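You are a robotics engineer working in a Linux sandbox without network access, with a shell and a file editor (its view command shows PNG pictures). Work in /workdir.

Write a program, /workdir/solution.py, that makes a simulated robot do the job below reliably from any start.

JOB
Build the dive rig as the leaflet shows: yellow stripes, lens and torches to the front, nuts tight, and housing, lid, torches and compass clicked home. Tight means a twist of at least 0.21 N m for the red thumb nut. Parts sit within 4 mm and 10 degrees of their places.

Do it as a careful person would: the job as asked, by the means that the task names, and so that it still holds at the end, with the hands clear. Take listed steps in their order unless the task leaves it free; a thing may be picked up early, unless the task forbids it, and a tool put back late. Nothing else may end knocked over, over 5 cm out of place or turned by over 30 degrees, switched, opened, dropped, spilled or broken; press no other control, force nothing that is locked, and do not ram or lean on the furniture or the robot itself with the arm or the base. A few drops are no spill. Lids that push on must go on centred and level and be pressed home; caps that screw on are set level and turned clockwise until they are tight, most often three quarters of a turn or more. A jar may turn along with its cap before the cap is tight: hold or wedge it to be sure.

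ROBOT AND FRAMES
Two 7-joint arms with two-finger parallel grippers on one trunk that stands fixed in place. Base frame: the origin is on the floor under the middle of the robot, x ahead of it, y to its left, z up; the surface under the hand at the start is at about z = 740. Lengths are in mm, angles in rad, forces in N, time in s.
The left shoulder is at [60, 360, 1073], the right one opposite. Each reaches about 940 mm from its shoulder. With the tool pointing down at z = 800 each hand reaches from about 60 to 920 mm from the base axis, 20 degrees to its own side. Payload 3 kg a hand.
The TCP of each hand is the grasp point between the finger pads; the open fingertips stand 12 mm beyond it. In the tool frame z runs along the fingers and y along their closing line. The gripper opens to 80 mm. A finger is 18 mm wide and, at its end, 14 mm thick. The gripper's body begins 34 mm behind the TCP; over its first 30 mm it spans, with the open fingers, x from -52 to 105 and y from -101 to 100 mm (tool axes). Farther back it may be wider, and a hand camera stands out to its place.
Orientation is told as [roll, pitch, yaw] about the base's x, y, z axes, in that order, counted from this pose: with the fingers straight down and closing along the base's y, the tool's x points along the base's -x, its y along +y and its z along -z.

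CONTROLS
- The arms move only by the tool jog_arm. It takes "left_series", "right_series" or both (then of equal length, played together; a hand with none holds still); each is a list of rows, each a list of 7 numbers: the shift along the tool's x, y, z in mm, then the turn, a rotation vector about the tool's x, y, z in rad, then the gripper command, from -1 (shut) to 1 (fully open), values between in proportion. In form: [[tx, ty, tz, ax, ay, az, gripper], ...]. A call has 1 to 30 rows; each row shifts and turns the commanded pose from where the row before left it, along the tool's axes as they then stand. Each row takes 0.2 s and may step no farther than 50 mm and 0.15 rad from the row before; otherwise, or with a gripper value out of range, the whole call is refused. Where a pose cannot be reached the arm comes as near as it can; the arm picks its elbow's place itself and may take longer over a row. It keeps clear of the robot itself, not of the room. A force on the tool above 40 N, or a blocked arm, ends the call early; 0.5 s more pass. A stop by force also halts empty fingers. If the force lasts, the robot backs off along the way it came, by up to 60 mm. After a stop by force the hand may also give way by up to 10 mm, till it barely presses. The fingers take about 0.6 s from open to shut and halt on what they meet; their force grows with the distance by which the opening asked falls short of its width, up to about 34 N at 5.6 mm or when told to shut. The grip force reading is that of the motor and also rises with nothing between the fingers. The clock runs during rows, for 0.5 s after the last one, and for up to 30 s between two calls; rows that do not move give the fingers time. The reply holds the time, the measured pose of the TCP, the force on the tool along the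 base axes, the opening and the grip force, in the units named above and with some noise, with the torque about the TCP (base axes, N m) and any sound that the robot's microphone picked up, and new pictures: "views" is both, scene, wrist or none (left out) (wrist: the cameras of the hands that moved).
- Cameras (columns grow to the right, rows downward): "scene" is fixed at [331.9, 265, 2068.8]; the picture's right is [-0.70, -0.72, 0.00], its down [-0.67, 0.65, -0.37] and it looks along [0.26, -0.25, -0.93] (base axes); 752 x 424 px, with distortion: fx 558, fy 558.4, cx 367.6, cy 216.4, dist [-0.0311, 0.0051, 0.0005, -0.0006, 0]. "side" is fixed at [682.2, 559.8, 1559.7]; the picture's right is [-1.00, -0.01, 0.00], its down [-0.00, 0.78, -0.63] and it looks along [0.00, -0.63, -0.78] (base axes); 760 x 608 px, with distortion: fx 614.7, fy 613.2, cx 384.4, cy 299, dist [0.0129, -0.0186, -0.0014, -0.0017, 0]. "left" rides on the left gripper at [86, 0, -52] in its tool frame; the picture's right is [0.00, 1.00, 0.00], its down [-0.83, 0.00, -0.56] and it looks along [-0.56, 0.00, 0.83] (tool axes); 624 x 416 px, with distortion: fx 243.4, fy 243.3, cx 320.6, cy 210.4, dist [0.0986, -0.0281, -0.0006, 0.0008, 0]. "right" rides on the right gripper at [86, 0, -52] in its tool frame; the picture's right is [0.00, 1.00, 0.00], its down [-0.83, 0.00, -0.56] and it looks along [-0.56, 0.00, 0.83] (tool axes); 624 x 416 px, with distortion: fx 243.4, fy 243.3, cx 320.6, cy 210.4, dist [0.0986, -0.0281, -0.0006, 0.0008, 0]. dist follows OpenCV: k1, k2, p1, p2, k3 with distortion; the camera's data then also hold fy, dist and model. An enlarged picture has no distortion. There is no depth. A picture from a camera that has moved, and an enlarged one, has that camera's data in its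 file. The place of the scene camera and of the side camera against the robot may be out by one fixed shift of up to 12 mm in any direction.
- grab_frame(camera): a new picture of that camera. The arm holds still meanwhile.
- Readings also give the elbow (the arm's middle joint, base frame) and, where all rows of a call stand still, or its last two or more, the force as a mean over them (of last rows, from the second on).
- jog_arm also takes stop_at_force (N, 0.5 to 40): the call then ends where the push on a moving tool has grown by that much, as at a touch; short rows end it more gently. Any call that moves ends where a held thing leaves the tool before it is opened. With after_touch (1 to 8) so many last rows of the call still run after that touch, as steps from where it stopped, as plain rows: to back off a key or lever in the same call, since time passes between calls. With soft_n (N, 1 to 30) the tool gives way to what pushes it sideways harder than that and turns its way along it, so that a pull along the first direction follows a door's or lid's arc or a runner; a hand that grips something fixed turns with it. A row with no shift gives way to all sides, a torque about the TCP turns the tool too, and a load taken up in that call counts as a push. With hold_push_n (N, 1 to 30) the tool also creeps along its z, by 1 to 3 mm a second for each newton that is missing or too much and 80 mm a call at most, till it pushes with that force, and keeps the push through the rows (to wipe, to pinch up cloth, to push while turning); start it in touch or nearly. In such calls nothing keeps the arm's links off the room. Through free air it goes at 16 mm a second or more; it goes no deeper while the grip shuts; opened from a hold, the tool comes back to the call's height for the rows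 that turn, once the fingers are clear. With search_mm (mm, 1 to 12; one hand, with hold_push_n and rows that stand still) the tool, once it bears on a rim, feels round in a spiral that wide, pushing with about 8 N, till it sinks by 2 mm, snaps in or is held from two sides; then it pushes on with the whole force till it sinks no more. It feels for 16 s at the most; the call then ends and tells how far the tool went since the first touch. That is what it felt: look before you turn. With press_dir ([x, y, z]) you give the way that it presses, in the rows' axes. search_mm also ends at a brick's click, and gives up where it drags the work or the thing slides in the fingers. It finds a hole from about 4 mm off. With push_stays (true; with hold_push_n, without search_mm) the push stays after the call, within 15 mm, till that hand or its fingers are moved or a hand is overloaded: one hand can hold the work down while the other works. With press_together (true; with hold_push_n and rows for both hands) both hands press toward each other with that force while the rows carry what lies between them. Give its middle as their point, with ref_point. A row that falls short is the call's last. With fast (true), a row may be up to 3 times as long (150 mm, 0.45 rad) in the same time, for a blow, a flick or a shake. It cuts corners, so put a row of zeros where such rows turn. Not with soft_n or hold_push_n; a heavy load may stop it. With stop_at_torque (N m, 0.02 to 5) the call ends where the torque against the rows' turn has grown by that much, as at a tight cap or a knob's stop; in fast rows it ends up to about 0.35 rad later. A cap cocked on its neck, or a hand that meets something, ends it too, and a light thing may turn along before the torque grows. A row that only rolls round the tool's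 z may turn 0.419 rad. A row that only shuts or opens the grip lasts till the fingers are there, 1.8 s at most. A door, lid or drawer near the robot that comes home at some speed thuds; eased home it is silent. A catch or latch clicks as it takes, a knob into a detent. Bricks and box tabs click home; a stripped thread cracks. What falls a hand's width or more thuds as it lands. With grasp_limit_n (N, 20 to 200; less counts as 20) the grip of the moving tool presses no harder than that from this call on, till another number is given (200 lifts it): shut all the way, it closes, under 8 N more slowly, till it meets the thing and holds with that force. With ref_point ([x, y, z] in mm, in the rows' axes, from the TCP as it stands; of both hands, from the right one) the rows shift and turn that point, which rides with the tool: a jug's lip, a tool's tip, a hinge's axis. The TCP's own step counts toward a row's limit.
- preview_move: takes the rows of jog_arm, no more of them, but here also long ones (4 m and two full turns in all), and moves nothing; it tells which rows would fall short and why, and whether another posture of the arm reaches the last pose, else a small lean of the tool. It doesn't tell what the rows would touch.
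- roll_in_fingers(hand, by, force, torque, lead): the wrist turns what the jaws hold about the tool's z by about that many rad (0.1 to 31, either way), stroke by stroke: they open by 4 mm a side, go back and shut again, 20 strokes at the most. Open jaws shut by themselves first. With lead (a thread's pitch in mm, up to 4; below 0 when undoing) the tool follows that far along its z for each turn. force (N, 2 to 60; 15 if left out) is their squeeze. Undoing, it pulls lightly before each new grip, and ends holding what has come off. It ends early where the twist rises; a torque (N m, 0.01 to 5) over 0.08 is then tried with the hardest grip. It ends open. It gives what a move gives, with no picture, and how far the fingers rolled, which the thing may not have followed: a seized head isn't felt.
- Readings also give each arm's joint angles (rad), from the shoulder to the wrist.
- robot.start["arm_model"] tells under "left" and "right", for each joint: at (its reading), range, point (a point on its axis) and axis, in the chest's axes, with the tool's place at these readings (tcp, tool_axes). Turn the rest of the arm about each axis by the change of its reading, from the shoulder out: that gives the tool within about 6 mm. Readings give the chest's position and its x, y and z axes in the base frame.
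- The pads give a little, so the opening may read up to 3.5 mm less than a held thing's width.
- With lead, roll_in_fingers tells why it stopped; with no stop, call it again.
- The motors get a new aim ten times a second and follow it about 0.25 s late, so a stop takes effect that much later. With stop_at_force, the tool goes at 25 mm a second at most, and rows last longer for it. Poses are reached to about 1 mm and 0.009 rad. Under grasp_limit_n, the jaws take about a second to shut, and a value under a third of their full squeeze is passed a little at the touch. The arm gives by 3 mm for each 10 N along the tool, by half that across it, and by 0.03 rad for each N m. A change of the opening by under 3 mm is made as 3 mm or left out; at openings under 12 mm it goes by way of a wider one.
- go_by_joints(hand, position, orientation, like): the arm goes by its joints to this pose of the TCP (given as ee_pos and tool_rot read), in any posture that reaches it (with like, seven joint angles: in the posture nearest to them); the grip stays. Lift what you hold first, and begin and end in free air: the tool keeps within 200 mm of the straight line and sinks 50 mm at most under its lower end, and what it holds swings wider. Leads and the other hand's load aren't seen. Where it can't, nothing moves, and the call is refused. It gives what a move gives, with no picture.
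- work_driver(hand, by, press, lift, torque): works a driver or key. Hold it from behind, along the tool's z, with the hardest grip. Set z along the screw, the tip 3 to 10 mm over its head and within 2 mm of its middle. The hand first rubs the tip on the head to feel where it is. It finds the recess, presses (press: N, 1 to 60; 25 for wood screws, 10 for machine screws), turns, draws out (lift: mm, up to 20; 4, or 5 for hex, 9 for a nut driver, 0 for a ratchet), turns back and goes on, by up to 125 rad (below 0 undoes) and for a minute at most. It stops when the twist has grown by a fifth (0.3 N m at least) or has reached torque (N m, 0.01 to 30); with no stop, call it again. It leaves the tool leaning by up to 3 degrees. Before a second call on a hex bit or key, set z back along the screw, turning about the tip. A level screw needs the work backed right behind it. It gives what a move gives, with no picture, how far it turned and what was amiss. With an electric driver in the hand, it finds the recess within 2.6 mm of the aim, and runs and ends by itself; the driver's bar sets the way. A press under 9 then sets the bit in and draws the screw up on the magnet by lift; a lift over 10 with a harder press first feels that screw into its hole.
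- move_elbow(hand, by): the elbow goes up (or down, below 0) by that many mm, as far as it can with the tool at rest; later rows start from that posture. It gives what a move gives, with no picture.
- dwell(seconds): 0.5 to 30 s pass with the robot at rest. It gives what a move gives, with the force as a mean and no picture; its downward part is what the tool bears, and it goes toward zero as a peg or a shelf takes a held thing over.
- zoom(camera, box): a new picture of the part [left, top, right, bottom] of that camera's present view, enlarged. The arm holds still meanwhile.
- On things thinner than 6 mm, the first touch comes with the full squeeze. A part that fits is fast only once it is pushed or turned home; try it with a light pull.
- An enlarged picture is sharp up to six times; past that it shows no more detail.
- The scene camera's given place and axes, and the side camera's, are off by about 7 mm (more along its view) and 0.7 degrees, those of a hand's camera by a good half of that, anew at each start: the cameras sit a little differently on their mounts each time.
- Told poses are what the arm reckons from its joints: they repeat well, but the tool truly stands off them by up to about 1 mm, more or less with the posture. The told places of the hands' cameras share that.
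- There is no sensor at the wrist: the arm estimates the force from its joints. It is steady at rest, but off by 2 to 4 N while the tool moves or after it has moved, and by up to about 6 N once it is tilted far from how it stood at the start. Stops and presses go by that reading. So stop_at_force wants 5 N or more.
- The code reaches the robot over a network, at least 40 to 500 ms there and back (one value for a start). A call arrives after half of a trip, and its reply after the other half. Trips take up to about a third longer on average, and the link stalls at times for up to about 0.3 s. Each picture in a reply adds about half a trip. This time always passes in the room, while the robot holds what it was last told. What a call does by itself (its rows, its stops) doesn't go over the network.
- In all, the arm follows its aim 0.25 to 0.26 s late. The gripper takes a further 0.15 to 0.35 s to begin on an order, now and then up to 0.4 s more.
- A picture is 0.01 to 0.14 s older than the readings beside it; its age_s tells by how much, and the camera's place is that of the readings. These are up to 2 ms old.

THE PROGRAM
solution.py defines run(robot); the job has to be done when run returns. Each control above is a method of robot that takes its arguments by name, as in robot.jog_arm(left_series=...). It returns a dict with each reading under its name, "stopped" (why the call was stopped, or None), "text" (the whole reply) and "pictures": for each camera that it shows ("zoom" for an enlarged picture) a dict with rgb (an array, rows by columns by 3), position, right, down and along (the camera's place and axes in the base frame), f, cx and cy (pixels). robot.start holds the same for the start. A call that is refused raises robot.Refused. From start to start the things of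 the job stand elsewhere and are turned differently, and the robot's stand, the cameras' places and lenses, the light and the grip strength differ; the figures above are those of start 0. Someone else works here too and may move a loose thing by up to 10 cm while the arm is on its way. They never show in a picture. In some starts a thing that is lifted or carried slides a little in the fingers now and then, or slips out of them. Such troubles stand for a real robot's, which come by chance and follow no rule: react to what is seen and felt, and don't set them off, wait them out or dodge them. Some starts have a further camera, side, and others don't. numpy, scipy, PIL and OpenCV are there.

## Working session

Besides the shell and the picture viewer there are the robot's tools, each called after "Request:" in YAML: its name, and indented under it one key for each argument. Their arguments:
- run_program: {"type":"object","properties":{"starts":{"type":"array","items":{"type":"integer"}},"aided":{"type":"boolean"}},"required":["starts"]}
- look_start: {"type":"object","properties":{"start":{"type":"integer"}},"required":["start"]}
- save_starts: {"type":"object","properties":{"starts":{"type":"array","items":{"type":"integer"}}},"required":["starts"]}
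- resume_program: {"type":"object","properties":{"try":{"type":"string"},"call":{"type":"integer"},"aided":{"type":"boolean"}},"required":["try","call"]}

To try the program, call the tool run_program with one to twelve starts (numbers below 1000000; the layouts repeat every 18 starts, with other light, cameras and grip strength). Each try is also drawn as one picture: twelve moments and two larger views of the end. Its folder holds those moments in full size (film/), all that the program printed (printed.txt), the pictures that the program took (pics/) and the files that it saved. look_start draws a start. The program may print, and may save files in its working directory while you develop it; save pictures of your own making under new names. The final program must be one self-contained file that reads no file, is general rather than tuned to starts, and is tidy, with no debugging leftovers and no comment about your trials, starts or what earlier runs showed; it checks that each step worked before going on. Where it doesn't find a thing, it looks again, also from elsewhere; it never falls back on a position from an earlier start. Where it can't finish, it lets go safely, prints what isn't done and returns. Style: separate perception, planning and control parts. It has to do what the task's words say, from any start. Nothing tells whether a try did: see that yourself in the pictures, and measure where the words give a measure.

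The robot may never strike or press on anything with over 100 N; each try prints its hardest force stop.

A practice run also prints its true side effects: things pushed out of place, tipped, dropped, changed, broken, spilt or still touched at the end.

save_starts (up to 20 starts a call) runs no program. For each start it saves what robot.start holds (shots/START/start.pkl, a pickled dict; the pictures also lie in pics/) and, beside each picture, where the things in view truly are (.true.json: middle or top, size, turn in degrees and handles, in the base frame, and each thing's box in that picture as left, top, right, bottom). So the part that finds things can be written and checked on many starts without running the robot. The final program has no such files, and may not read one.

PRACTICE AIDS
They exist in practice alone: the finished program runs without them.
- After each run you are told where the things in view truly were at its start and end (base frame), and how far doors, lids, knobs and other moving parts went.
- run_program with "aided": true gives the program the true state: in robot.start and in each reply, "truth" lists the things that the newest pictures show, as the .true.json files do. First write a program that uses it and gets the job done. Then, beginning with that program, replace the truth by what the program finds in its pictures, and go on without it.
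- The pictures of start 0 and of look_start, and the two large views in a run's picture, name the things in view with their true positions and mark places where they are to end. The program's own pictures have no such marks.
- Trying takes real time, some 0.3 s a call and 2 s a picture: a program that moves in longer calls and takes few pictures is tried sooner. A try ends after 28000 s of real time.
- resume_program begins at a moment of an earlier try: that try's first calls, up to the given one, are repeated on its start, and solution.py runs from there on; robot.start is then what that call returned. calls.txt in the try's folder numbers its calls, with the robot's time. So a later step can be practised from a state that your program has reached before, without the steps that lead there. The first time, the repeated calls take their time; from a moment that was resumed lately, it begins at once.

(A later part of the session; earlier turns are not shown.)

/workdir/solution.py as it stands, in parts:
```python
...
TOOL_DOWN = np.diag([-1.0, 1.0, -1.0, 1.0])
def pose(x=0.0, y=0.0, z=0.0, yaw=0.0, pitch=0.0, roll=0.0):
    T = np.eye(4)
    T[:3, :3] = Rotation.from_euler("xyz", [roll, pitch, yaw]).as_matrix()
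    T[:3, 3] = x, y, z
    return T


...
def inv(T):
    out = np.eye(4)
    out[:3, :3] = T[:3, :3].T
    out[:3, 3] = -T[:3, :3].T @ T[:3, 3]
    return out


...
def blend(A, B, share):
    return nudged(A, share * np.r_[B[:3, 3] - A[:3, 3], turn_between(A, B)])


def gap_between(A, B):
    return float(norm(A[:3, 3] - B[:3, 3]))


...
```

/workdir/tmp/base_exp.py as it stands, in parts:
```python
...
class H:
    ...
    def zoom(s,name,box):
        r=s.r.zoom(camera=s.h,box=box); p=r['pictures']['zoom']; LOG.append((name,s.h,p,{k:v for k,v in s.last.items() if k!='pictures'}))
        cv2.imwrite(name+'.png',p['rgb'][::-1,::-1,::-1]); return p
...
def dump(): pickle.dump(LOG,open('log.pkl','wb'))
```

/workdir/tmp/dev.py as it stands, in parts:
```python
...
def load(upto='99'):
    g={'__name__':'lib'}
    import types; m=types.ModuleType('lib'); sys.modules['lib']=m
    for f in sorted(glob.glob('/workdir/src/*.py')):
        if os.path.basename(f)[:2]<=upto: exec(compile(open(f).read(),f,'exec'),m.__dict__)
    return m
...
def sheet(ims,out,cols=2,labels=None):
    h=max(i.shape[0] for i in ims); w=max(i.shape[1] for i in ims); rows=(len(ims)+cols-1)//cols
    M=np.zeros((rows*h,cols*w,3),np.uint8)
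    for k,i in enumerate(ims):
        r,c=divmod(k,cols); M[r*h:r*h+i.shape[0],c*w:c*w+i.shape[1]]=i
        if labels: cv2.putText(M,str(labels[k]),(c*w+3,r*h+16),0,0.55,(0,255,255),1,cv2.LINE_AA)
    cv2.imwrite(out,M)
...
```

```bash
cd /workdir; cat src/00_head.py src/10_geometry.py src/20_shapes.py src/21_parts.py
```

```text
"""Builds the dive rig of the leaflet with a two-armed robot."""

from dataclasses import dataclass, field
from functools import cached_property, lru_cache
from itertools import product

import cv2
import numpy as np
from numpy import pi
from numpy.linalg import norm
from scipy.ndimage import gaussian_filter1d
from scipy.spatial import cKDTree
from scipy.spatial.transform import Rotation
# ----------------------------------------------------------------------------
# Geometry: poses are 4 x 4 matrices, lengths are mm
# ----------------------------------------------------------------------------

UP = np.array([0.0, 0.0, 1.0])
TOOL_DOWN = np.diag([-1.0, 1.0, -1.0, 1.0])


def pose(x=0.0, y=0.0, z=0.0, yaw=0.0, pitch=0.0, roll=0.0):
    T = np.eye(4)
    T[:3, :3] = Rotation.from_euler("xyz", [roll, pitch, yaw]).as_matrix()
    T[:3, 3] = x, y, z
    return T


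def twist(step):
    """The pose for a shift (first three numbers) and a rotation vector."""
    T = np.eye(4)
    T[:3, :3] = cv2.Rodrigues(np.array(step[3:6], float))[0]
    T[:3, 3] = step[:3]
    return T


def inv(T):
    out = np.eye(4)
    out[:3, :3] = T[:3, :3].T
    out[:3, 3] = -T[:3, :3].T @ T[:3, 3]
    return out


def apply(T, points):
    return np.asarray(points, float) @ T[:3, :3].T + T[:3, 3]


def shifted(T, by):
    out = T.copy()
    out[:3, 3] += by
    return out


def raised(T, by):
    return shifted(T, by * UP)


def placed(T, position):
    out = T.copy()
    out[:3, 3] = position
    return out


def nudged(T, step):
    """T shifted, and turned about its own origin, along the outer axes."""
    return placed(twist(step) @ T, T[:3, 3] + step[:3])


def turn_between(A, B):
    """The rotation vector, in the outer axes, that turns A into B."""
    return Rotation.from_matrix(B[:3, :3] @ A[:3, :3].T).as_rotvec()


def blend(A, B, share):
    return nudged(A, share * np.r_[B[:3, 3] - A[:3, 3], turn_between(A, B)])


def gap_between(A, B):
    return float(norm(A[:3, 3] - B[:3, 3]))


def heading(T):
    return float(np.arctan2(T[1, 0], T[0, 0]))


def lean(T):
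    return float(np.arccos(np.clip(T[2, 2], -1, 1)))


def wrap(angle):
    return (angle + pi) % (2 * pi) - pi


def unit(v):
    return v / np.maximum(norm(v, axis=-1, keepdims=True), 1e-9)


def box_distance(points, centre, half):
    """Signed distance from points to an upright box."""
    d = np.abs(points - centre) - half
    return norm(np.maximum(d, 0), axis=-1) + np.minimum(d.max(axis=-1), 0)
# ----------------------------------------------------------------------------
# Shapes: every thing is a union of profiles swept round a rectangle
# ----------------------------------------------------------------------------

COLOURS = ("any", "clear", "steel", "white", "black", "blue", "yellow", "red",
           "orange", "teal", "beige")
ANY, CLEAR, STEEL, WHITE, BLACK, BLUE, YELLOW, RED, ORANGE, TEAL, BEIGE = range(11)


@dataclass
class Solid:
    """A profile of (radius, height) points, swept round a rectangle's outline.

    The profile runs up the outer wall. With a core of zero the solid is round.
    ends is "caps", "loop" (a tube) or "hole" (a pocket in another solid).
    """
    colour: object
    profile: list
    core: tuple = (0.0, 0.0)
    at: np.ndarray = field(default_factory=pose)
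    ends: str = "caps"


def slab(colour, size, z, corner=0.3, bevel=0.0, at=None):
    """A block from height z[0] to z[1] with round corners and bevelled rims."""
    low, high = z
    profile = [(corner, low), (corner, high)]
    if bevel:
        profile = [(corner - bevel, low), (corner, low + bevel),
                   (corner, high - bevel), (corner - bevel, high)]
    return Solid(colour, profile, (size[0] / 2 - corner, size[1] / 2 - corner),
                 pose() if at is None else at)


def outline(core, radius, steps=8):
    """The corners of a rounded rectangle, and the outward way of each side."""
    corner = max(radius, 0.0)
    half = np.maximum(np.array(core) + radius - corner, 0.0)
    angle = (np.arange(4)[:, None] + np.linspace(0, 1, steps + 1)) * pi / 2
    signs = np.repeat([[1, 1], [-1, 1], [-1, -1], [1, -1]], steps + 1, axis=0)
    angle = angle.ravel()
    points = signs * half + corner * np.c_[np.cos(angle), np.sin(angle)]
    middle = (angle + np.r_[angle[1:], 2 * pi]) / 2
    return points, np.c_[np.cos(middle), np.sin(middle)]


def along_ring(points, spacing):
    """Evenly spaced points on a closed line, with the side each lies on."""
    sides = np.roll(points, -1, axis=0) - points
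    ends = np.r_[0, np.cumsum(norm(sides, axis=1))]
    count = max(int(round(ends[-1] / spacing)), 8)
    s = (np.arange(count) + 0.5) * ends[-1] / count
    side = np.clip(np.searchsorted(ends, s) - 1, 0, len(points) - 1)
    return points[side] + unit(sides[side]) * (s - ends[side])[:, None], side


class Shape:
    """Sample points of a thing's edges and surface, and its triangles."""

    def __init__(self, solids, spacing=2.0):
        self.solids = solids
        edges, surface, triangles = [], [], []
        for number, solid in enumerate(solids):
            self._sweep(number, solid, spacing, edges, surface, triangles)
        (self.edge, self.tangent, self.left, self.right, self.edge_colours,
         self.crease, self.tag) = (np.concatenate(c) for c in zip(*edges))
        self.surface, self.normal, self.colour = (np.concatenate(c) for c in zip(*surface))
        self.triangles, self.facing, self.opaque = (np.concatenate(c) for c in zip(*triangles))
        self.low, self.high = self.edge.min(axis=0), self.edge.max(axis=0)
        self.middle = (self.low + self.high) / 2
        self.radius = float(norm(self.edge - self.middle, axis=1).max())
        self._drop_covered_surface()

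    @staticmethod
    def _sweep(number, solid, spacing, edges, surface, triangles):
        profile = [tuple(map(float, p)) for p in solid.profile]
        inner = -min(solid.core)
        if solid.ends == "caps":
            profile = [(inner, profile[0][1])] + profile + [(inner, profile[-1][1])]
        elif solid.ends == "loop":
            profile = profile + profile[:1]
        else:
            profile = [(profile[0][0] + 0.3, profile[0][1])] + profile
        count = len(profile) - 1
        colours = np.broadcast_to(solid.colour, count)
        R = solid.at[:3, :3]
        way = outline(solid.core, 1.0)[1]

        def ring(radius, z):
            flat = outline(solid.core, radius)[0]
            return apply(solid.at, np.c_[flat, np.full(len(flat), z)])

        def add_edges(points, tangent, left, right, pair, crease, index):
            n = len(points)
            edges.append((points, unit(tangent), left, right, np.tile(pair, (n, 1)),
                          np.full(n, crease), np.tile([number, index], (n, 1))))

        rings = [ring(*p) for p in profile]
        steps = np.diff(profile, axis=0)
        flat = unit(np.c_[steps[:, 1], -steps[:, 0]])
        normals = [np.c_[way * n[0], np.full(len(way), n[1])] @ R.T for n in flat]
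        for j in range(count):
            a, b, length = rings[j], rings[j + 1], norm(steps[j])
            a2, b2 = np.roll(a, -1, axis=0), np.roll(b, -1, axis=0)
            if solid.ends != "hole":
                faces = np.concatenate([np.stack([a, a2, b2], 1), np.stack([a, b2, b], 1)])
                keep = norm(np.cross(faces[:, 1] - faces[:, 0], faces[:, 2] - faces[:, 0]), axis=1) > 1e-6
                triangles.append((faces[keep], np.tile(normals[j], (2, 1))[keep],
                                  np.full(keep.sum(), colours[j] != CLEAR)))
                rows = max(int(round(length / (1.6 * spacing))), int(length > 1.8))
                for share in (np.arange(rows) + 0.5) / max(rows, 1):
                    points, side = along_ring(ring(*(profile[j] + share * steps[j])), 1.6 * spacing)
                    surface.append((points, normals[j][side], np.full(len(side), colours[j])))
                rows = int(round(length / spacing)) if abs(flat[j, 0]) > 0.3 else 0
                for share in (np.arange(rows) + 0.5) / max(rows, 1):
                    add_edges(a + share * (b - a), b - a, np.roll(normals[j], 1, axis=0),
                              normals[j], [colours[j]] * 2, False, -1)
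            if j > 0 or solid.ends == "loop":
                crease = flat[j] @ flat[j - 1] < 0.9 or colours[j] != colours[j - 1]
                points, side = along_ring(a, spacing)
                add_edges(points, (a2 - a)[side], normals[j][side], normals[j - 1][side],
                          [colours[j], colours[j - 1]], crease, j - (solid.ends != "loop"))

    def _drop_covered_surface(self):
        """Leave out surface points that lie under a stripe or in another solid."""
        keep = np.ones(len(self.surface), bool)
        for solid in self.solids:
            radius, z = np.array(solid.profile, float).T
            if solid.ends == "loop":
                continue
            local = apply(inv(solid.at), self.surface + 0.05 * self.normal)
            out = box_distance(local[:, :2], 0, np.array(solid.core)) - radius.min()
            top = z.max() + (0.5 if solid.ends == "hole" else 0)
            keep &= ~((out < 0) & (local[:, 2] > z.min()) & (local[:, 2] < top))
        self.surface, self.normal, self.colour = self.surface[keep], self.normal[keep], self.colour[keep]
# The parts. Each stands on z = 0 with its length along x and its front to -y.

POST = 92.0
PIN = 46.0
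SOCKET = 134.0
FORWARD = pose(roll=pi / 2)


def both(x):
    return pose(-x), pose(x)


def tube(colour, outer, inner, height, bevel=1.0):
    return Solid(colour, [(outer - bevel, 0), (outer, bevel), (outer, height - bevel),
                          (outer - bevel, height), (inner, height), (inner, 0)], ends="loop")


SHAPES = {
    "base": Shape([
        slab(BLUE, (240, 76), (0, 10), 14, 1),
        slab(YELLOW, (200, 6), (9.9, 10.3), 2, at=pose(y=-33)),
        Solid(BLACK, [(5, 10), (5, 17), (4, 18), (2, 18), (0.8, 16.5), (0.8, 10)], (38, 19),
              pose(y=4), "loop"),
        *[Solid(STEEL, [(5, 10), (5, 114), (4, 115), (4, 129), (3, 130.5)], at=T) for T in both(POST)],
    ]),
    "housing": Shape([
        Solid(CLEAR, [(5, 0), (5, 38), (1.5, 38), (0, 36), (0, 3)], (33, 14), ends="loop"),
        *[slab(BLACK, (8, 9), (9, 34), at=T @ pose(y=-23.5)) for T in both(22)],
        slab(BLACK, (52, 9), (9, 11), at=pose(y=-23.5)),
        *[slab(BLACK, (1, 14), (24, 36), at=T) for T in both(38)],
    ]),
    "camera": Shape([
        slab(WHITE, (64, 26), (0, 44), 5, 1),
        slab(RED, (10, 8), (43.9, 44.3), 3.5, at=pose(22)),
        slab(BLACK, (26, 26), (12.9, 13.3), 5, at=pose(z=24) @ FORWARD),
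    ]),
    "lid": Shape([slab(TEAL, (76, 38), (0, 16), 5, 1)]),
    "filter": Shape([slab(ORANGE, (44, 40), (-2, 2), 4, at=pose(z=20) @ FORWARD)]),
    "weight": Shape([tube(STEEL, 23, 5.7, 12)]),
    "grip": Shape([Solid(BLACK, [(14, 0), (14.5, 1), (14.5, 83), (14, 84), (5.7, 84), (5.7, 0)], ends="loop")]),
    "bar": Shape([
        slab(BLUE, (296, 36), (0, 10), 5, 1),
        slab(YELLOW, (280, 3), (9.9, 10.3), 1, at=pose(y=-15.5)),
        *[Solid(STEEL, [(4, 10), (4, 33), (3, 35)], at=T) for T in both(PIN)],
        *[Solid(ANY, [(6.7, 10), (5.7, 9), (5.7, 0)], at=T, ends="hole") for T in both(POST)],
        *[Solid(ANY, [(1.5, 10), (0.5, 9), (0.5, 0)], (5, 5), T, "hole") for T in both(SOCKET)],
        Solid(ANY, [(11.5, 10), (10.5, 9), (10.5, 4)], ends="hole"),
    ]),
    "nut": Shape([Solid(RED, [(9, 0), (9, 3), (15, 4), (15, 15), (14, 16), (4.2, 16), (4.2, 0)], ends="loop")]),
    "compass": Shape([
        Solid([BLACK] * 6 + [WHITE], [(10, 0), (10, 5), (15, 5), (15, 19), (14, 20), (12, 20)]),
        slab(RED, (2.4, 10), (19.9, 20.2), at=pose(y=5)),
        slab(BLACK, (2.4, 10), (19.9, 20.2), at=pose(y=-5)),
    ]),
    "float": Shape([tube(YELLOW, 18, 4.7, 44, 2)]),
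    "torch": Shape([
        Solid([BLACK] * 5 + [RED, BLACK, BLACK, BLACK, WHITE, YELLOW],
              [(14, -28), (15, -27), (15, 10), (18, 15), (18, 17), (18, 21), (18, 26.5), (16.5, 28), (15, 28), (5, 28)],
              at=pose(z=44) @ FORWARD),
        Solid(BLACK, [(10, 9), (10, 12), (6, 15), (6, 30)]),
        slab(BLACK, (10, 10), (0, 9)),
    ]),
}
```

```bash
cd /workdir; cat src/30_view.py src/31_fit.py tmp/dev.py tmp/truth.py tmp/mont.py
```

```text
# ----------------------------------------------------------------------------
# Perception: pictures
# ----------------------------------------------------------------------------

# Hue (degrees), its tolerance, and the least saturation of the coloured parts.
HUES = {BLUE: (215, 16, 0.45), YELLOW: (49, 10, 0.5), RED: (1, 11, 0.5),
        ORANGE: (23, 10, 0.55), TEAL: (179, 16, 0.35)}


def ramp(value, zero, one):
    return np.clip((value - zero) / (one - zero), 0, 1)


class View:
    """A picture, with the place and lens of its camera."""

    def __init__(self, picture, correction=None, grey=None):
        self.rgb = np.asarray(picture["rgb"])
        axes = np.column_stack([picture["right"], picture["down"], picture["along"]])
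        self.told = placed(twist(np.r_[0, 0, 0, Rotation.from_matrix(axes).as_rotvec()]),
                           picture["position"])
        self.pose = self.told if correction is None else self.told @ correction
        self.focal = np.array([picture["f"], picture.get("fy", picture["f"])], float)
        self.centre = np.array([picture["cx"], picture["cy"]], float)
        self.grey = np.full(3, 150.0) if grey is None else grey
        self.size = np.array(self.rgb.shape[1::-1])
        self.blockers = []
        if picture.get("dist") is not None:
            K = np.array([[self.focal[0], 0, self.centre[0]],
                          [0, self.focal[1], self.centre[1]], [0, 0, 1]])
            self.rgb = cv2.undistort(self.rgb, K, np.array(picture["dist"], float))

    def pixels(self, local):
        """Where points, given in the camera's frame, show in the picture."""
        return local[..., :2] / np.maximum(local[..., 2:], 1.0) * self.focal + self.centre

    def project(self, points):
        return self.pixels(apply(inv(self.pose), points))

    def inside(self, uv, margin=3):
        return ((uv > margin) & (uv < self.size - 1 - margin)).all(axis=-1)

    def on_plane(self, uv, z):
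        """The points at height z that show at these pixels."""
        rays = np.c_[(uv - self.centre) / self.focal, np.ones(len(uv))] @ self.pose[:3, :3].T
        reach = (z - self.pose[2, 3]) / np.minimum(rays[:, 2], -1e-3)
        return self.pose[:3, 3] + rays * reach[:, None]

    @cached_property
    def balanced(self):
        """The picture, smoothed and scaled so that the table top is grey 1."""
        return cv2.GaussianBlur(self.rgb.astype(np.float32), (0, 0), 0.7) / self.grey.astype(np.float32)

    @cached_property
    def tone(self):
        """Brightness on a scale on which dark and light edges count alike."""
        return np.sqrt(self.balanced + np.float32(0.04))

    @cached_property
    def colours(self):
        """For each pixel and each of COLOURS, how well they match (0 to 1)."""
        hue, sat, value = cv2.split(cv2.cvtColor(self.balanced, cv2.COLOR_RGB2HSV))
        out = np.ones(hue.shape + (len(COLOURS),), np.float32)
        for colour, (middle, width, least) in HUES.items():
            off = np.abs((hue - middle + 180) % 360 - 180)
            out[..., colour] = (ramp(off, 1.5 * width, width) * ramp(sat, least - 0.15, least)
                                * ramp(value * sat, 0.04, 0.09))
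        dull = ramp(value * sat, 0.36, 0.24)
        out[..., BLACK] = ramp(value, 0.65, 0.48) * ramp(value * sat, 0.15, 0.09)
        out[..., WHITE] = dull * ramp(value, 0.5, 0.75)
        out[..., STEEL] = out[..., CLEAR] = dull * ramp(value, 0.25, 0.45)
        warm = ramp(np.abs(hue - 45), 40, 25)
        out[..., BEIGE] = warm * ramp(sat, 0.06, 0.12) * ramp(sat, 0.5, 0.4) * ramp(value, 0.4, 0.6)
        return out

    def match(self, uv, colour):
        """How well the pixels at uv match the colours that are expected there."""
        col = np.clip(np.rint(uv[..., 0]).astype(int), 0, self.size[0] - 1)
        row = np.clip(np.rint(uv[..., 1]).astype(int), 0, self.size[1] - 1)
        return self.colours[row, col, colour]


def hidden(points, blockers, slack=1.5):
    """Which points (camera frame) lie behind one of the (shape, pose, glass) blockers."""
    out = np.zeros(len(points), bool)
    if not len(points):
        return out
    depth = np.maximum(points[:, 2], 1.0)
    uv = points[:, :2] / depth[:, None]
    low, high = uv.min(axis=0), uv.max(axis=0)
    for shape, T, see_through in blockers:
        middle = apply(T, shape.middle)
        if middle[2] - shape.radius > depth.max() or middle[2] + shape.radius < 0:
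            continue
        eye = inv(T)[:3, 3]
        front = np.einsum("ij,ij->i", shape.facing, eye - shape.triangles[:, 0]) > 0
        faces = apply(T, shape.triangles[front & (shape.opaque | (not see_through))])
        faces = faces[faces[..., 2].min(axis=1) > 5]
        flat = faces[..., :2] / faces[..., 2:]
        lo, hi = flat.min(axis=1), flat.max(axis=1)
        near = ((hi > low) & (lo < high)).all(axis=1)
        faces, flat, lo, hi = faces[near], flat[near], lo[near], hi[near]
        i, k = np.nonzero((uv[:, :1] > lo[:, 0]) & (uv[:, :1] < hi[:, 0])
                          & (uv[:, 1:] > lo[:, 1]) & (uv[:, 1:] < hi[:, 1]))
        d = flat[k] - uv[i, None]
        a, b = d[:, [1, 2, 0]], d[:, [2, 0, 1]]
        weights = a[..., 0] * b[..., 1] - a[..., 1] * b[..., 0]
        weights /= weights.sum(axis=1, keepdims=True) + 1e-18
        nearness = (weights / faces[k, :, 2]).sum(axis=1)
        out[i[(weights > 0).all(axis=1) & (nearness * (depth[i] - slack) > 1)]] = True
    return out


def thinned(indices, most):
    if len(indices) <= most:
        return indices
    return indices[np.linspace(0, len(indices) - 1, most).astype(int)]


class Sighting:
    """The edges and surface of a shape that a view should show at a pose.

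    The pose leads from the shape to the camera; blockers are (shape, pose)
    pairs, likewise in the camera's frame.
    """

    def __init__(self, view, shape, T, blockers=(), most=700):
        self.view, self.shape, self.T = view, shape, T
        self.blockers = [(shape, T, False)] + [(s, P, True) for s, P in blockers]
        self.eye = inv(T)[:3, 3]
        ray = self.eye - shape.edge
        left = np.einsum("ij,ij->i", shape.left, ray) > 0
        right = np.einsum("ij,ij->i", shape.right, ray) > 0
        chosen = np.flatnonzero((left != right) | (left & shape.crease))
        self.expected = len(chosen)
        chosen = self._seen(shape.edge, chosen, most)
        self.index, self.points = chosen, shape.edge[chosen]
        self.uv = view.pixels(apply(T, self.points))
        ahead = view.pixels(apply(T, self.points + 0.1 * shape.tangent[chosen]))
        self.along = unit(ahead - self.uv)
        self.across = np.c_[self.along[:, 1], -self.along[:, 0]]
        facing = np.c_[left[chosen], right[chosen]]
        self.sides = np.where(facing, shape.edge_colours[chosen], ANY)
        self.rim = facing[:, 0] != facing[:, 1]

    def _seen(self, points, chosen, most):
        local = apply(self.T, points[chosen])
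        chosen = thinned(chosen[self.view.inside(self.view.pixels(local)) & (local[:, 2] > 10)], most)
        return chosen[~hidden(apply(self.T, points[chosen]), self.blockers)]

    def surface(self, most=200):
        """Pixels of the shape's visible surface, and their colours."""
        shape = self.shape
        square = np.einsum("ij,ij->i", shape.normal, unit(self.eye - shape.surface)) > 0.25
        chosen = self._seen(shape.surface, np.flatnonzero(square & (shape.colour != ANY)), most)
        return self.view.pixels(apply(self.T, shape.surface[chosen])), shape.colour[chosen]

    def scan(self, reach):
        """Look across each edge, reach pixels to either side, for edges in the picture.

        Leaves the steps at which they were found and their strength.
        """
        steps = np.arange(-reach - 2, reach + 3, dtype=np.float32)
        line = self.uv[:, None] + steps[None, :, None] * self.across[:, None]
        rows = []
        for side in (-2.0, -1.0, 0.0, 1.0, 2.0):
            at = (line + side * self.along[:, None]).astype(np.float32)
            rows.append(cv2.remap(self.view.tone, at[..., 0], at[..., 1], cv2.INTER_LINEAR,
                                  borderMode=cv2.BORDER_REPLICATE))
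        mean = sum(rows) / 5
        slope = norm(mean[:, 2:] - mean[:, :-2], axis=2) / 2
        askew = norm(rows[3] - rows[1], axis=2)[:, 2:-2] / 2
        before, here, after = slope[:, :-2], slope[:, 1:-1], slope[:, 2:]
        peak = (here >= before) & (here > after)
        strength = peak * ramp(here, 0.004, 0.02) * ramp(here / (askew + 0.004), 1.0, 2.5)
        line = line[:, 2:-2]
        for side, sign in ((0, 2.0), (1, -2.0)):
            probe = line + sign * self.across[:, None]
            strength *= 0.3 + 0.7 * self.view.match(probe, self.sides[:, side, None])
        self.strength = strength * self.view.inside(line)
        self.steps = steps[2:-2] + 0.5 * peak * (before - after) / (before - 2 * here + after - 1e-9)
        self.reach = reach

    def nearest(self, shift, width):
        """The picture's edge near each shifted model edge, and how sure it is."""
        off = self.steps - shift[:, None]
        weight = self.strength * np.exp(-0.5 * (off / width) ** 2)
        total = weight.sum(axis=1)
        return (weight * off).sum(axis=1) / (total + 1e-9), total / (total + 0.15)

    def shifts(self, T):
        """How far each edge moves across itself when the pose becomes T."""
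        return np.einsum("ij,ij->i", self.view.pixels(apply(T, self.points)) - self.uv, self.across)
# ----------------------------------------------------------------------------
# Perception: fitting shapes to pictures
# ----------------------------------------------------------------------------

@dataclass
class Fit:
    """Fitted numbers, with the shares of edges and of colours that agree."""
    x: np.ndarray
    edges: float
    colours: float
    count: int
    spread: np.ndarray
    pose: np.ndarray = None

    @property
    def score(self):
        return self.edges * self.colours


def coarse_step(sightings, slopes, x, sigma):
    """The best of many trial steps, from wide to narrow, for edges that move linearly."""
    rng = np.random.default_rng(0)
    chosen = [thinned(np.arange(len(s.uv)), 320 // len(sightings) + 20) for s in sightings]
    J = np.concatenate([slope[c] for slope, c in zip(slopes, chosen)]) * sigma
    strength = np.concatenate([s.strength[c] for s, c in zip(sightings, chosen)])
    reach, rows = sightings[0].reach, np.arange(len(J))
    best, scale = np.zeros((1, len(x))), 1.2
    swing = float(np.sqrt((J ** 2).sum(axis=1).mean()))
    while True:
        width = max(0.2 * scale * swing, 1.0)
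        table = gaussian_filter1d(strength, width, axis=1, mode="constant") * width * 2.5
        table = np.pad(np.minimum(table, 1), ((0, 0), (1, 1)))
        trials = np.r_[best, best[rng.integers(len(best), size=2000)]
                       + scale * rng.standard_normal((2000, len(x)))]
        column = np.clip(np.rint(trials @ J.T).astype(int) + reach + 1, 0, 2 * reach + 2)
        score = table[rows, column].mean(axis=1) - 0.002 * ((trials + x / sigma) ** 2).sum(axis=1)
        best = trials[np.argsort(-score)[:40]]
        if scale * swing < 1.5:
            return best[0] * sigma
        scale *= 0.55


def fit(layout, sigma, rounds=3, search=True):
    """The numbers at which shapes agree best with the edges in their pictures.

    layout(x) lists (view, shape, pose, blockers) as Sighting takes them; sigma
    tells how far each number may be from zero.
    """
    sigma = np.asarray(sigma, float)
    x = np.zeros(len(sigma))
    for turn in range(rounds):
        sightings = [Sighting(*entry) for entry in layout(x)]
        used = [k for k, s in enumerate(sightings) if len(s.uv) > 3]
        sightings = [sightings[k] for k in used]
        if not sightings:
            return Fit(x, 0.0, 0.0, 0, sigma)
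        probes = [layout(x + 0.01 * step) for step in np.diag(sigma)]
        slopes = [np.column_stack([s.shifts(p[k][2]) for p in probes]) / (0.01 * sigma)
                  for k, s in zip(used, sightings)]
        J = np.concatenate(slopes)
        wide = search and turn < 2
        narrow = 1.0 if turn == 0 else 0.3
        swing = np.percentile(norm(J * sigma, axis=1), 80)
        for s in sightings:
            s.scan(int(np.clip(2.5 * narrow * swing, 7, 90)) if wide else 7)
        step = coarse_step(sightings, slopes, x * narrow, sigma * narrow) if wide else 0 * x
        for width in (2.0, 1.5, 1.2, 1.0, 1.0, 0.8, 0.8, 0.8):
            found = [s.nearest(slope @ step, width) for s, slope in zip(sightings, slopes)]
            off, weight = (np.concatenate(c) for c in zip(*found))
            H = J.T @ (J * weight[:, None]) + np.diag(4 / sigma ** 2)
            step = step + np.linalg.solve(H, J.T @ (weight * off) - 4 * (x + step) / sigma ** 2)
        x = x + step
    matches = np.concatenate([s.view.match(*s.surface()) for s in sightings])
    return Fit(x, float(weight.mean() / 0.85), float(matches.mean()) if len(matches) else 0.0,
               len(weight), 2 * np.sqrt(np.diag(np.linalg.inv(H))))


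def fit_pose(views, shape, guess, sigma, others=(), frame=None, **options):
    """Refine a shape's pose in the base frame.

    sigma is given for shifts along and turns about the axes of frame (the base
    frame if left out), the turns being about the frame's origin (else about
    the shape's middle). others are (shape, pose) pairs that may hide it.
    """
    if frame is None:
        frame = pose(*apply(guess, shape.middle))
    sigma = np.asarray(sigma, float)
    free = sigma > 0
    cameras = [inv(view.pose) for view in views]
    blockers = [[(s, C @ T) for s, T in list(others) + view.blockers]
                for view, C in zip(views, cameras)]
    local = inv(frame) @ guess

    def moved(x):
        step = np.zeros(6)
        step[free] = x
        return frame @ twist(step) @ local

    def layout(x):
        T = moved(x)
        return [(v, shape, C @ T, b) for v, C, b in zip(views, cameras, blockers)]

    result = fit(layout, sigma[free], **options)
    result.pose = moved(result.x)
    return result
import glob,pickle,sys,json,os
def load(upto='99'):
    g={'__name__':'lib'}
    import types; m=types.ModuleType('lib'); sys.modules['lib']=m
    for f in sorted(glob.glob('/workdir/src/*.py')):
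        if os.path.basename(f)[:2]<=upto: exec(compile(open(f).read(),f,'exec'),m.__dict__)
    return m
lib=load()
from lib import *
def overlay(view,items,scale=2,others=(),crop=None,col=(0,255,0)):
    im=cv2.resize(view.rgb[:,:,::-1],None,fx=scale,fy=scale,interpolation=cv2.INTER_CUBIC).copy()
    C=inv(view.pose); alluv=[]
    for k,(sh,T) in enumerate(items):
        s=Sighting(view,sh,C@T,[(a,C@b) for j,(a,b) in enumerate(items) if j!=k]+[(a,C@b) for a,b in list(others)+view.blockers],most=3000)
        for u in (s.uv+0.5)*scale-0.5: cv2.circle(im,(int(u[0]*16),int(u[1]*16)),12,col,-1,cv2.LINE_AA,4)
    return im[::-1,::-1].copy()
def sheet(ims,out,cols=2,labels=None):
    h=max(i.shape[0] for i in ims); w=max(i.shape[1] for i in ims); rows=(len(ims)+cols-1)//cols
    M=np.zeros((rows*h,cols*w,3),np.uint8)
    for k,i in enumerate(ims):
        r,c=divmod(k,cols); M[r*h:r*h+i.shape[0],c*w:c*w+i.shape[1]]=i
        if labels: cv2.putText(M,str(labels[k]),(c*w+3,r*h+16),0,0.55,(0,255,255),1,cv2.LINE_AA)
    cv2.imwrite(out,M)
def ring_report(views,shape,T,others=(),reach=12,width=3.0,minn=25):
    """fit each ring's radius, height, and (x,y) offsets, core"""
    acc={}
    for v in views:
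        C=inv(v.pose); s=Sighting(v,shape,C@T,[(a,C@b) for a,b in others],most=6000)
        if len(s.uv)<3: continue
        s.scan(reach); tag=shape.tag[s.index]
        for key in {tuple(t) for t in tag}:
            m=(tag==key).all(1); sol=shape.solids[key[0]]; Rm=sol.at[:3,:3]
            t=shape.tangent[s.index[m]]; out=np.cross(t,Rm[:,2])
            if key[1]<0: out=unit(shape.left[s.index[m]]+shape.right[s.index[m]])
            ol=out@Rm; P=s.points[m]
            dirs=[out,np.tile(Rm[:,2],(m.sum(),1)),np.sign(ol[:,:1])*(abs(ol[:,:1])>.05)*Rm[:,0],np.sign(ol[:,1:2])*(abs(ol[:,1:2])>.05)*Rm[:,1],np.tile(Rm[:,0],(m.sum(),1)),np.tile(Rm[:,1],(m.sum(),1))]
            J=np.column_stack([((v.pixels(apply(C@T,P+.01*d))-s.uv[m])*s.across[m]).sum(1)/.01 for d in dirs])
            acc.setdefault(key,[]).append((J,s.steps[m],s.strength[m]))
    for key in sorted(acc):
        J,st,w0=(np.concatenate(c) for c in zip(*acc[key])); sol=shape.solids[key[0]]
        if len(J)<minn: continue
        rect=max(sol.core)>0
        sg=np.array([1e-3 if rect else 1,1,1 if rect else 1e-3,1 if rect else 1e-3,1,1]); x=np.zeros(6)
        for wd in [width]*6+[width*.6]*5+[1.2]*5+[.8]*6:
            off=st-(J@x)[:,None]; w=w0*np.exp(-.5*(off/wd)**2); tt=w.sum(1); o=(w*off).sum(1)/(tt+1e-9); ww=tt/(tt+.15)
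            H=J.T@(J*ww[:,None])+np.diag(3/sg**2); x=x+np.linalg.solve(H,J.T@(ww*o)-3*x/sg**2)
        pr=sol.profile[key[1]] if key[1]>=0 else (0,0)
        size='half %.2f %.2f'%(sol.core[0]+pr[0]+x[2],sol.core[1]+pr[0]+x[3]) if rect else 'r %.2f'%(pr[0]+x[0])
        print('  solid %d ring %2d %-14s -> %s z %.2f off %.2f %.2f  n=%d agree %.2f'%(*key,tuple(pr),size,pr[1]+x[1],x[4],x[5],len(J),ww.mean()/.85))
import json,glob
def truth(s):
    out={}
    for f in glob.glob(f'/workdir/shots/{s}/pics/*.true.json'):
        for t in json.load(open(f))['things']:
            out[(t['name'],tuple(t['centre']))]=t
    return sorted(out.values(),key=lambda t:t['name'])
if __name__=='__main__':
    names=sorted({t['name'] for s in range(18) for t in truth(s)})
    for n in names:
        print(n, {tuple(t['size']) for s in range(18) for t in truth(s) if t['name']==n})
        print('   ',' | '.join(f"{s}:"+';'.join('%d,%d,%d y%d'%(*t['centre'][:2],t['foot_top_z'][0],t['yaw']) for t in truth(s) if t['name']==n) for s in range(18)))
    print({k for s in range(18) for t in truth(s) for k in t})
import sys, cv2, numpy as np
def mont(files,out,cols=3,scale=1.0,labels=None):
    ims=[cv2.imread(f) for f in files]
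    ims=[cv2.resize(i,None,fx=scale,fy=scale,interpolation=cv2.INTER_AREA if scale<1 else cv2.INTER_CUBIC) for i in ims]
    h=max(i.shape[0] for i in ims); w=max(i.shape[1] for i in ims)
    rows=(len(ims)+cols-1)//cols
    M=np.zeros((rows*h,cols*w,3),np.uint8)
    for k,i in enumerate(ims):
        r,c=divmod(k,cols); M[r*h:r*h+i.shape[0],c*w:c*w+i.shape[1]]=i
        t=labels[k] if labels else '/'.join(files[k].split('/')[-3:])
        cv2.putText(M,t,(c*w+3,r*h+14),0,0.45,(0,255,255),1)
    cv2.imwrite(out,M)
if __name__=='__main__':
    mont(sys.argv[4:],sys.argv[1],int(sys.argv[2]),float(sys.argv[3]))
```

```bash
cd /workdir; cat > tmp/exp2.py <<'EOF'
import pickle
LOG=[]
MOUNT=pose(86.4,0,-52,pi/2,0,-0.5975)
def tool(x,y,z,yaw=0,pitch=0): return pose(x,y,z,yaw,pitch)@TOOL_DOWN
def meas(r,h): return pose(*r[h+'_ee_pos'],*r[h+'_tool_rot'][::-1])@TOOL_DOWN
def rows(A,B,n,g):
    out=[]
    for i in range(n):
        D=inv(blend(A,B,i/n))@blend(A,B,(i+1)/n); out.append([*map(float,D[:3,3]),*map(float,Rotation.from_matrix(D[:3,:3]).as_rotvec()),g])
    return out+[[0]*6+[g]]*2
def run(robot):
    r=robot.start
    def keep(n,h,p): LOG.append((n,h,p,{k:v for k,v in r.items() if k not in('pictures','arm_model','truth')}))
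    for k,(yl,yr,w) in enumerate(((340,-110,60),(110,-340,20))):
        T={'left':tool(600,yl,1080,0,.3),'right':tool(600,yr,1080,0,.3)}
        n=int(max(gap_between(meas(r,h),T[h]) for h in T)/40)+2
        r=robot.jog_arm(**{h+'_series':rows(meas(r,h),T[h],n,w/40-1) for h in T})
        for h in T:
            keep('fing%d'%k,h,robot.zoom(camera=h,box=[135,235,505,415])['pictures']['zoom'])
        r=robot.jog_arm(**{h+'_series':[[0]*6+[1]]*3 for h in T},views='wrist')
        for h in T: keep('wide%d'%k,h,r['pictures'][h])
        for h in T:
            keep('zoom%d'%k,h,robot.zoom(camera=h,box=[130,88,510,341])['pictures']['zoom'])
    g=robot.grab_frame(camera='scene'); keep('scene','scene',g['pictures']['scene'])
    if len(g)>0 and robot.start['left_ee_pos'][0]==557.0: print(list(g))
    pickle.dump(LOG,open('log.pkl','wb'))
EOF
cat src/00*.py src/10*.py tmp/exp2.py > solution.py; rm -rf runs/009_*
```

```text
(no output)
```

Request:
run_program:
  starts: [0]

```text
start 0: the program ran to its end; ended at 11 s after 13 calls; force stops 0; side effects: none; picture: runs/010_start0/film.png
truly, at the start (base frame, mm): blue rig base middle [729.0, -49.0, 805.0], turned 3.0 degrees; steel trim weight middle [824.0, 75.0, 746.0], turned 3.0 degrees; black hand grip middle [826.0, 260.0, 786.0], turned -134.0 degrees; steel trim weight middle [737.0, 151.0, 750.0], turned -2.0 degrees; black hand grip middle [811.0, 202.0, 786.0], turned -42.0 degrees; white rig camera middle [685.0, 285.0, 766.0], turned -90.0 degrees; orange slide filter middle [635.0, 173.0, 766.0], turned -90.0 degrees; blue top bar middle [723.0, -407.0, 771.0], turned 0.0 degrees; yellow float middle [603.0, -195.0, 762.0], turned 79.0 degrees; yellow float middle [754.0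, -348.0, 766.0], turned -121.0 degrees; open-top rig housing middle [748.0, 285.0, 763.0], turned -90.0 degrees; teal housing lid middle [634.0, 274.0, 752.0], turned 89.0 degrees; red thumb nut middle [673.0, -257.0, 752.0], turned -90.0 degrees; red thumb nut middle [673.0, -325.0, 752.0], turned -90.0 degrees; black dive torch middle [819.0, -263.0, 779.0], turned -90.0 degrees; black dive torch middle [819.0, -331.0, 779.0], turned -90.0 degrees
truly, at the end (base frame, mm): blue rig base middle [729.0, -49.0, 805.0], turned 3.0 degrees; steel trim weight middle [824.0, 75.0, 746.0], turned 3.0 degrees; black hand grip middle [826.0, 260.0, 786.0], turned -134.0 degrees; steel trim weight middle [737.0, 151.0, 750.0], turned -2.0 degrees; black hand grip middle [811.0, 202.0, 786.0], turned -42.0 degrees; white rig camera middle [685.0, 285.0, 766.0], turned -90.0 degrees; orange slide filter middle [635.0, 173.0, 766.0], turned -90.0 degrees; blue top bar middle [723.0, -407.0, 771.0], turned 0.0 degrees; yellow float middle [603.0, -195.0, 762.0], turned 79.0 degrees; yellow float middle [754.0, -348.0, 766.0], turned -121.0 degrees; open-top rig housing middle [748.0, 285.0, 763.0], turned -90.0 degrees; teal housing lid middle [634.0, 274.0, 752.0], turned 89.0 degrees; red thumb nut middle [673.0, -257.0, 752.0], turned -90.0 degrees; red thumb nut middle [673.0, -325.0, 752.0], turned -90.0 degrees; black dive torch middle [819.0, -263.0, 779.0], turned -90.0 degrees; black dive torch middle [819.0, -331.0, 779.0], turned -90.0 degrees
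['stopped', 'text', 'taken', 'pictures']
```

```bash
cd /workdir; cat > tmp/t7.py <<'EOF'
import sys; sys.path.insert(0,'tmp')
from dev import *
L=pickle.load(open('runs/010_start0/log.pkl','rb'))
for n,h,p,r in L: print(n,h,p['rgb'].shape,round(p['f'],1),round(p['cx'],1),round(p['cy'],1),r.get(h+'_width'))
ims=[p['rgb'][::-1,::-1,::-1].copy() for n,h,p,r in L if n[:4] in('wide','zoom')]
sheet(ims,'tmp/m1.png',cols=2)
EOF
python tmp/t7.py
```

```text
fing0 left (414, 624, 3) 428.9 313.4 62.8 60.0
fing0 right (414, 624, 3) 428.9 313.4 62.8 60.0
wide0 left (416, 624, 3) 243.4 320.6 210.4 80.0
wide0 right (416, 624, 3) 243.4 320.6 210.4 80.0
zoom0 left (414, 624, 3) 407.4 313.3 200.2 80.0
zoom0 right (414, 624, 3) 407.4 313.3 200.2 80.0
fing1 left (414, 624, 3) 428.9 313.4 62.8 20.4
fing1 right (414, 624, 3) 428.9 313.4 62.8 19.8
wide1 left (416, 624, 3) 243.4 320.6 210.4 80.0
wide1 right (416, 624, 3) 243.4 320.6 210.4 80.0
zoom1 left (414, 624, 3) 407.4 313.3 200.2 80.0
zoom1 right (414, 624, 3) 407.4 313.3 200.2 80.0
scene scene (424, 752, 3) 558.0 367.6 216.4 None
```

View /workdir/tmp/m1.png

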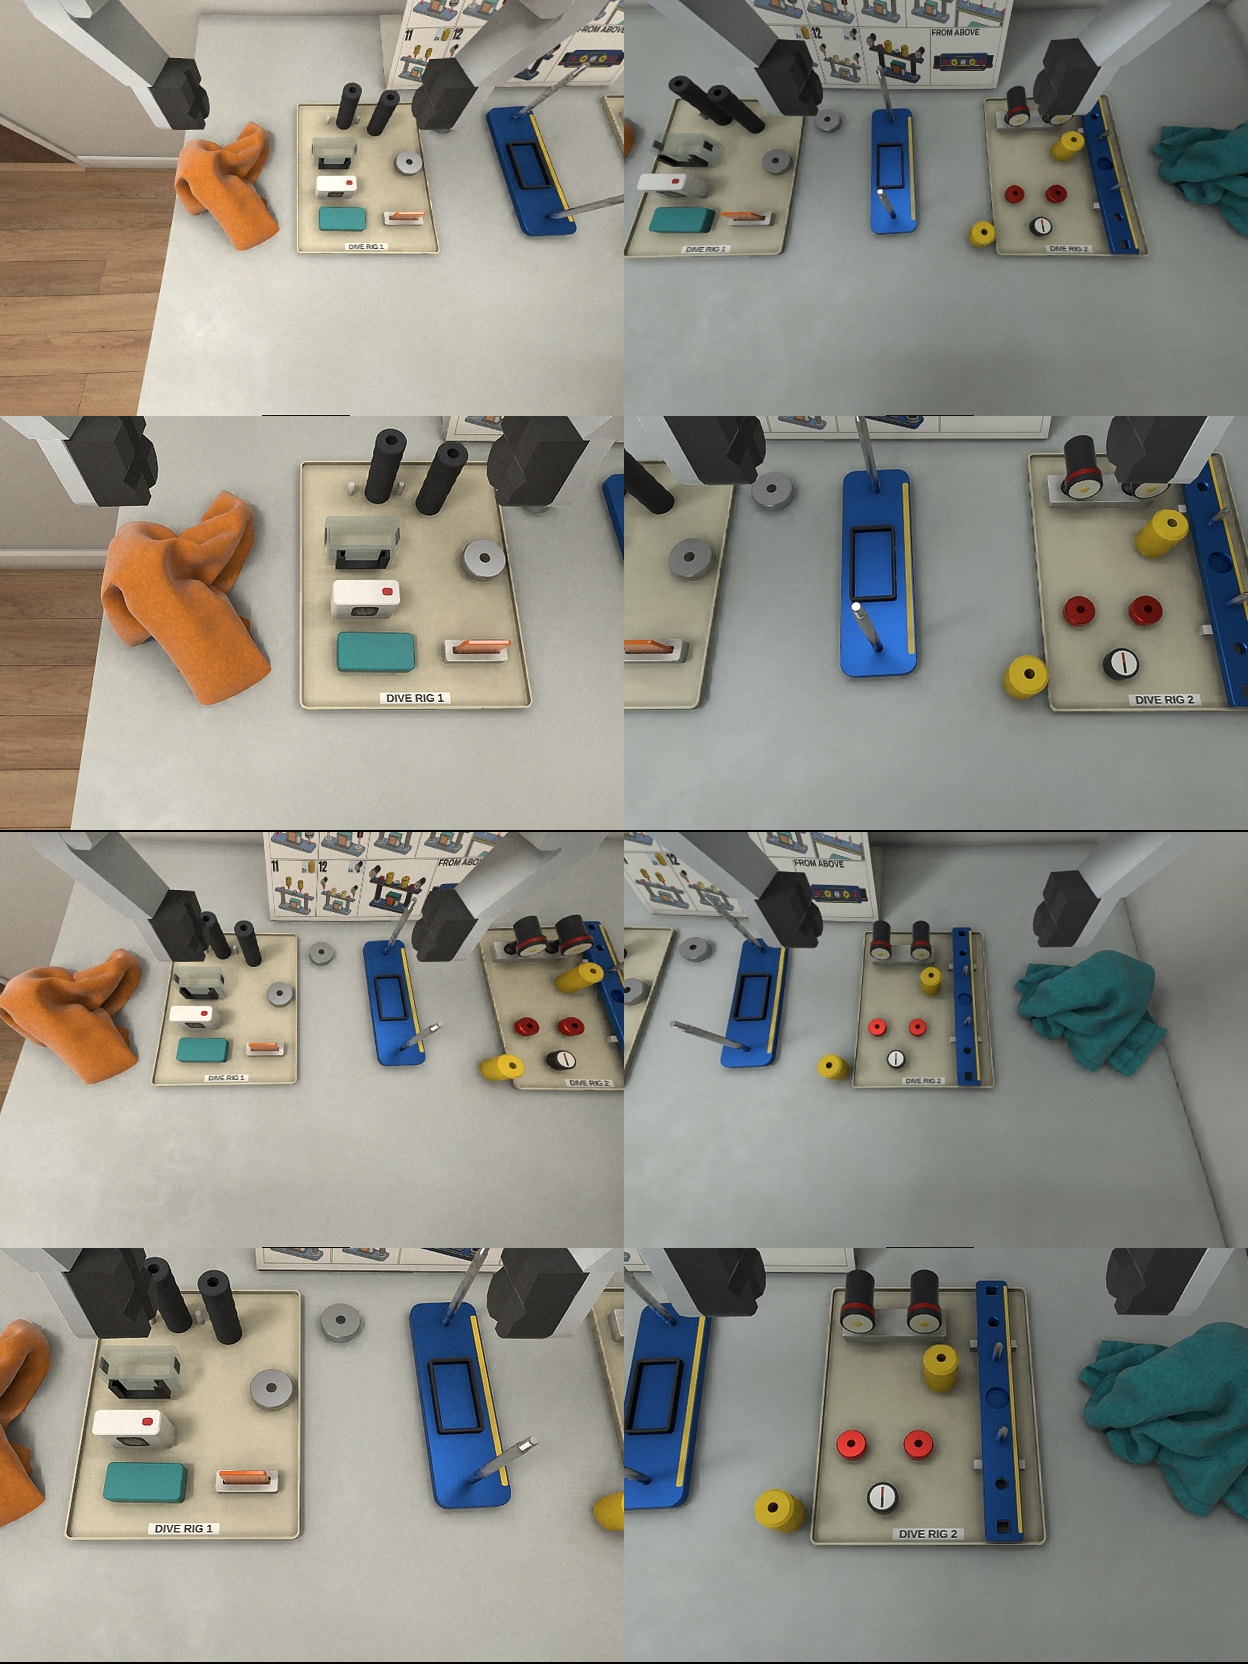

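```bash
cd /workdir; cat tmp/t5.py; cat > tmp/t7.py <<'EOF'
import sys; sys.path.insert(0,'tmp')
from dev import *
L=pickle.load(open('runs/010_start0/log.pkl','rb'))
ims=[(255*(p['rgb'][::-1,::-1,::-1]/255.)**.6).astype(np.uint8) for n,h,p,r in L if n[:4] in('fing',)]
sheet(ims,'tmp/m1.png',cols=2)
EOF
python tmp/t7.py
```

```text
from dev import *
from scipy.optimize import least_squares
L5=pickle.load(open('/workdir/runs/005_start0/log.pkl','rb'))
cal=pickle.load(open('/workdir/tmp/cal0b.pkl','rb'))
MOUNT=pose(86.4,0,-52,pi/2,0,-0.5975)
V={n:(View(p),r['right_width']) for n,h,p,r in L5 if n.startswith('fing')}
def CC(c): return inv(twist([0,c[0],0,c[1],0,c[2]])@MOUNT@cal['right'])
def edgepts(v,C,a,b,n=40,reach=6,wd=2.5):
    P=a+np.linspace(.08,.92,n)[:,None]*(b-a); uv=v.pixels(apply(C,P)); t=unit(uv[-1]-uv[0]); nn=np.array([t[1],-t[0]])
    s=Sighting.__new__(Sighting); s.view=v; s.uv=uv; s.along=np.tile(t,(n,1)); s.across=np.tile(nn,(n,1)); s.sides=np.zeros((n,2),int); s.scan(reach)
    off,w=s.nearest(np.zeros(n),wd); ok=(w>.5)&v.inside(uv,6)
    return (uv+off[:,None]*nn)[ok]
# picks: (y>0 at 40),(y>0 at 0),(y<0 at 40),(y<0 at 0)
picks=dict(A=[(719,286),(538,286),(217,286),(396,286)],B=[(764,413),(552,413),(174,415),(385,414)],D=[(722,493),(531,494),(217,495),(406,495)],
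  E=[(812,416),(613,416),(122,417),(322,417)],F=[(751,416),(538,416),(185,417),(399,417)])
def res(x):
    C=CC(x[:3]); o=[]
    for k,(n,p) in enumerate(picks.items()):
        P=x[3+3*k:6+3*k]
        for (name,sg),uv in zip((('fing0',1),('fing-1',1),('fing0',-1),('fing-1',-1)),p):
            o.append(V[name][0].pixels(apply(C,(P+[0,V[name][1]/2,0])*[1,sg,1]))-(np.array(uv)+.5)/1.5+.5)
    return np.r_[np.ravel(o),x[1:3]*100]
r=least_squares(res,np.r_[0,0,0,[9,10,0]*5].astype(float)); c=r.x[:3]; pts=dict(zip(picks,r.x[3:].reshape(-1,3))); print(c,{k:v.round(2) for k,v in pts.items()},np.abs(r.fun).max())
def onx(name,uv,x):
    v,w=V[name]; T=inv(CC(c)); d=T[:3,:3]@np.r_[((np.array(uv)+.5)/1.5-.5-v.centre)/v.focal,1]; return T[:3,3]+d*(x-T[0,3])/d[0]-[0,w/2,0]
L={'padouter':(pts['A'],pts['B']),'linkouter':(pts['E'],onx('fing-1',(770,621),pts['E'][0]+1)),'linkfar':(pts['D'],onx('fing-1',(595,621),pts['D'][0]-1)),'linknear':(pts['F'],onx('fing-1',(680,621),pts['F'][0]+1)),
   'tip':(pts['A']*[1,0,1]+[0,2,.5],pts['A']*[1,0,1]+[0,8,.5]),'farback':(pts['D']*[1,0,1]+[0,2,0],pts['D']*[1,0,1]+[0,7,0])}
for it in range(5):
    obs=[]
    for k,(name,(a,b)) in enumerate(L.items()):
      for n,(v,w) in V.items():
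        for sg in (1,-1):
            f=lambda P,w=w,sg=sg:(P+[0,w/2,0])*[1,sg,1]
            e=edgepts(v,CC(c),f(a),f(b),reach=12,wd=(4 if it<2 else 2)*v.focal[0]/500)
            if len(e)>8: obs.append((k,v,f,e,n,sg))
    def ends(x):
        return [((a+[0,0,q[0]],b+[0,0,q[0]]) if abs(unit(b-a)[1])>.99 else (a+[q[0],q[1],0],b+[q[2],q[3],0])) for (a,b),q in zip(L.values(),x[3:].reshape(-1,4))]
    def res(x,sep=False):
        E=ends(x); o=[]; C=CC(c+x[:3])
        for k,v,f,e,n,sg in obs:
            u=v.pixels(apply(C,[f(E[k][0]),f(E[k][1])])); t=unit(u[1]-u[0]); o.append((e-u[0])@[t[1],-t[0]]*100/v.focal[0]*10)
        return o if sep else np.r_[np.concatenate(o),.1*x]
    r=least_squares(res,np.zeros(3+4*len(L)),loss='soft_l1',f_scale=.5); rr=res(r.x,True); L=dict(zip(L,ends(r.x))); c=c+r.x[:3]
print(c)
for k,(name,(a,b)) in enumerate(L.items()): print(name,a.round(2),b.round(2),' '.join('%s%+d:%.2f'%(o[4][4:],o[5],x.mean()/10) for o,x in zip(obs,rr) if o[0]==k))
```

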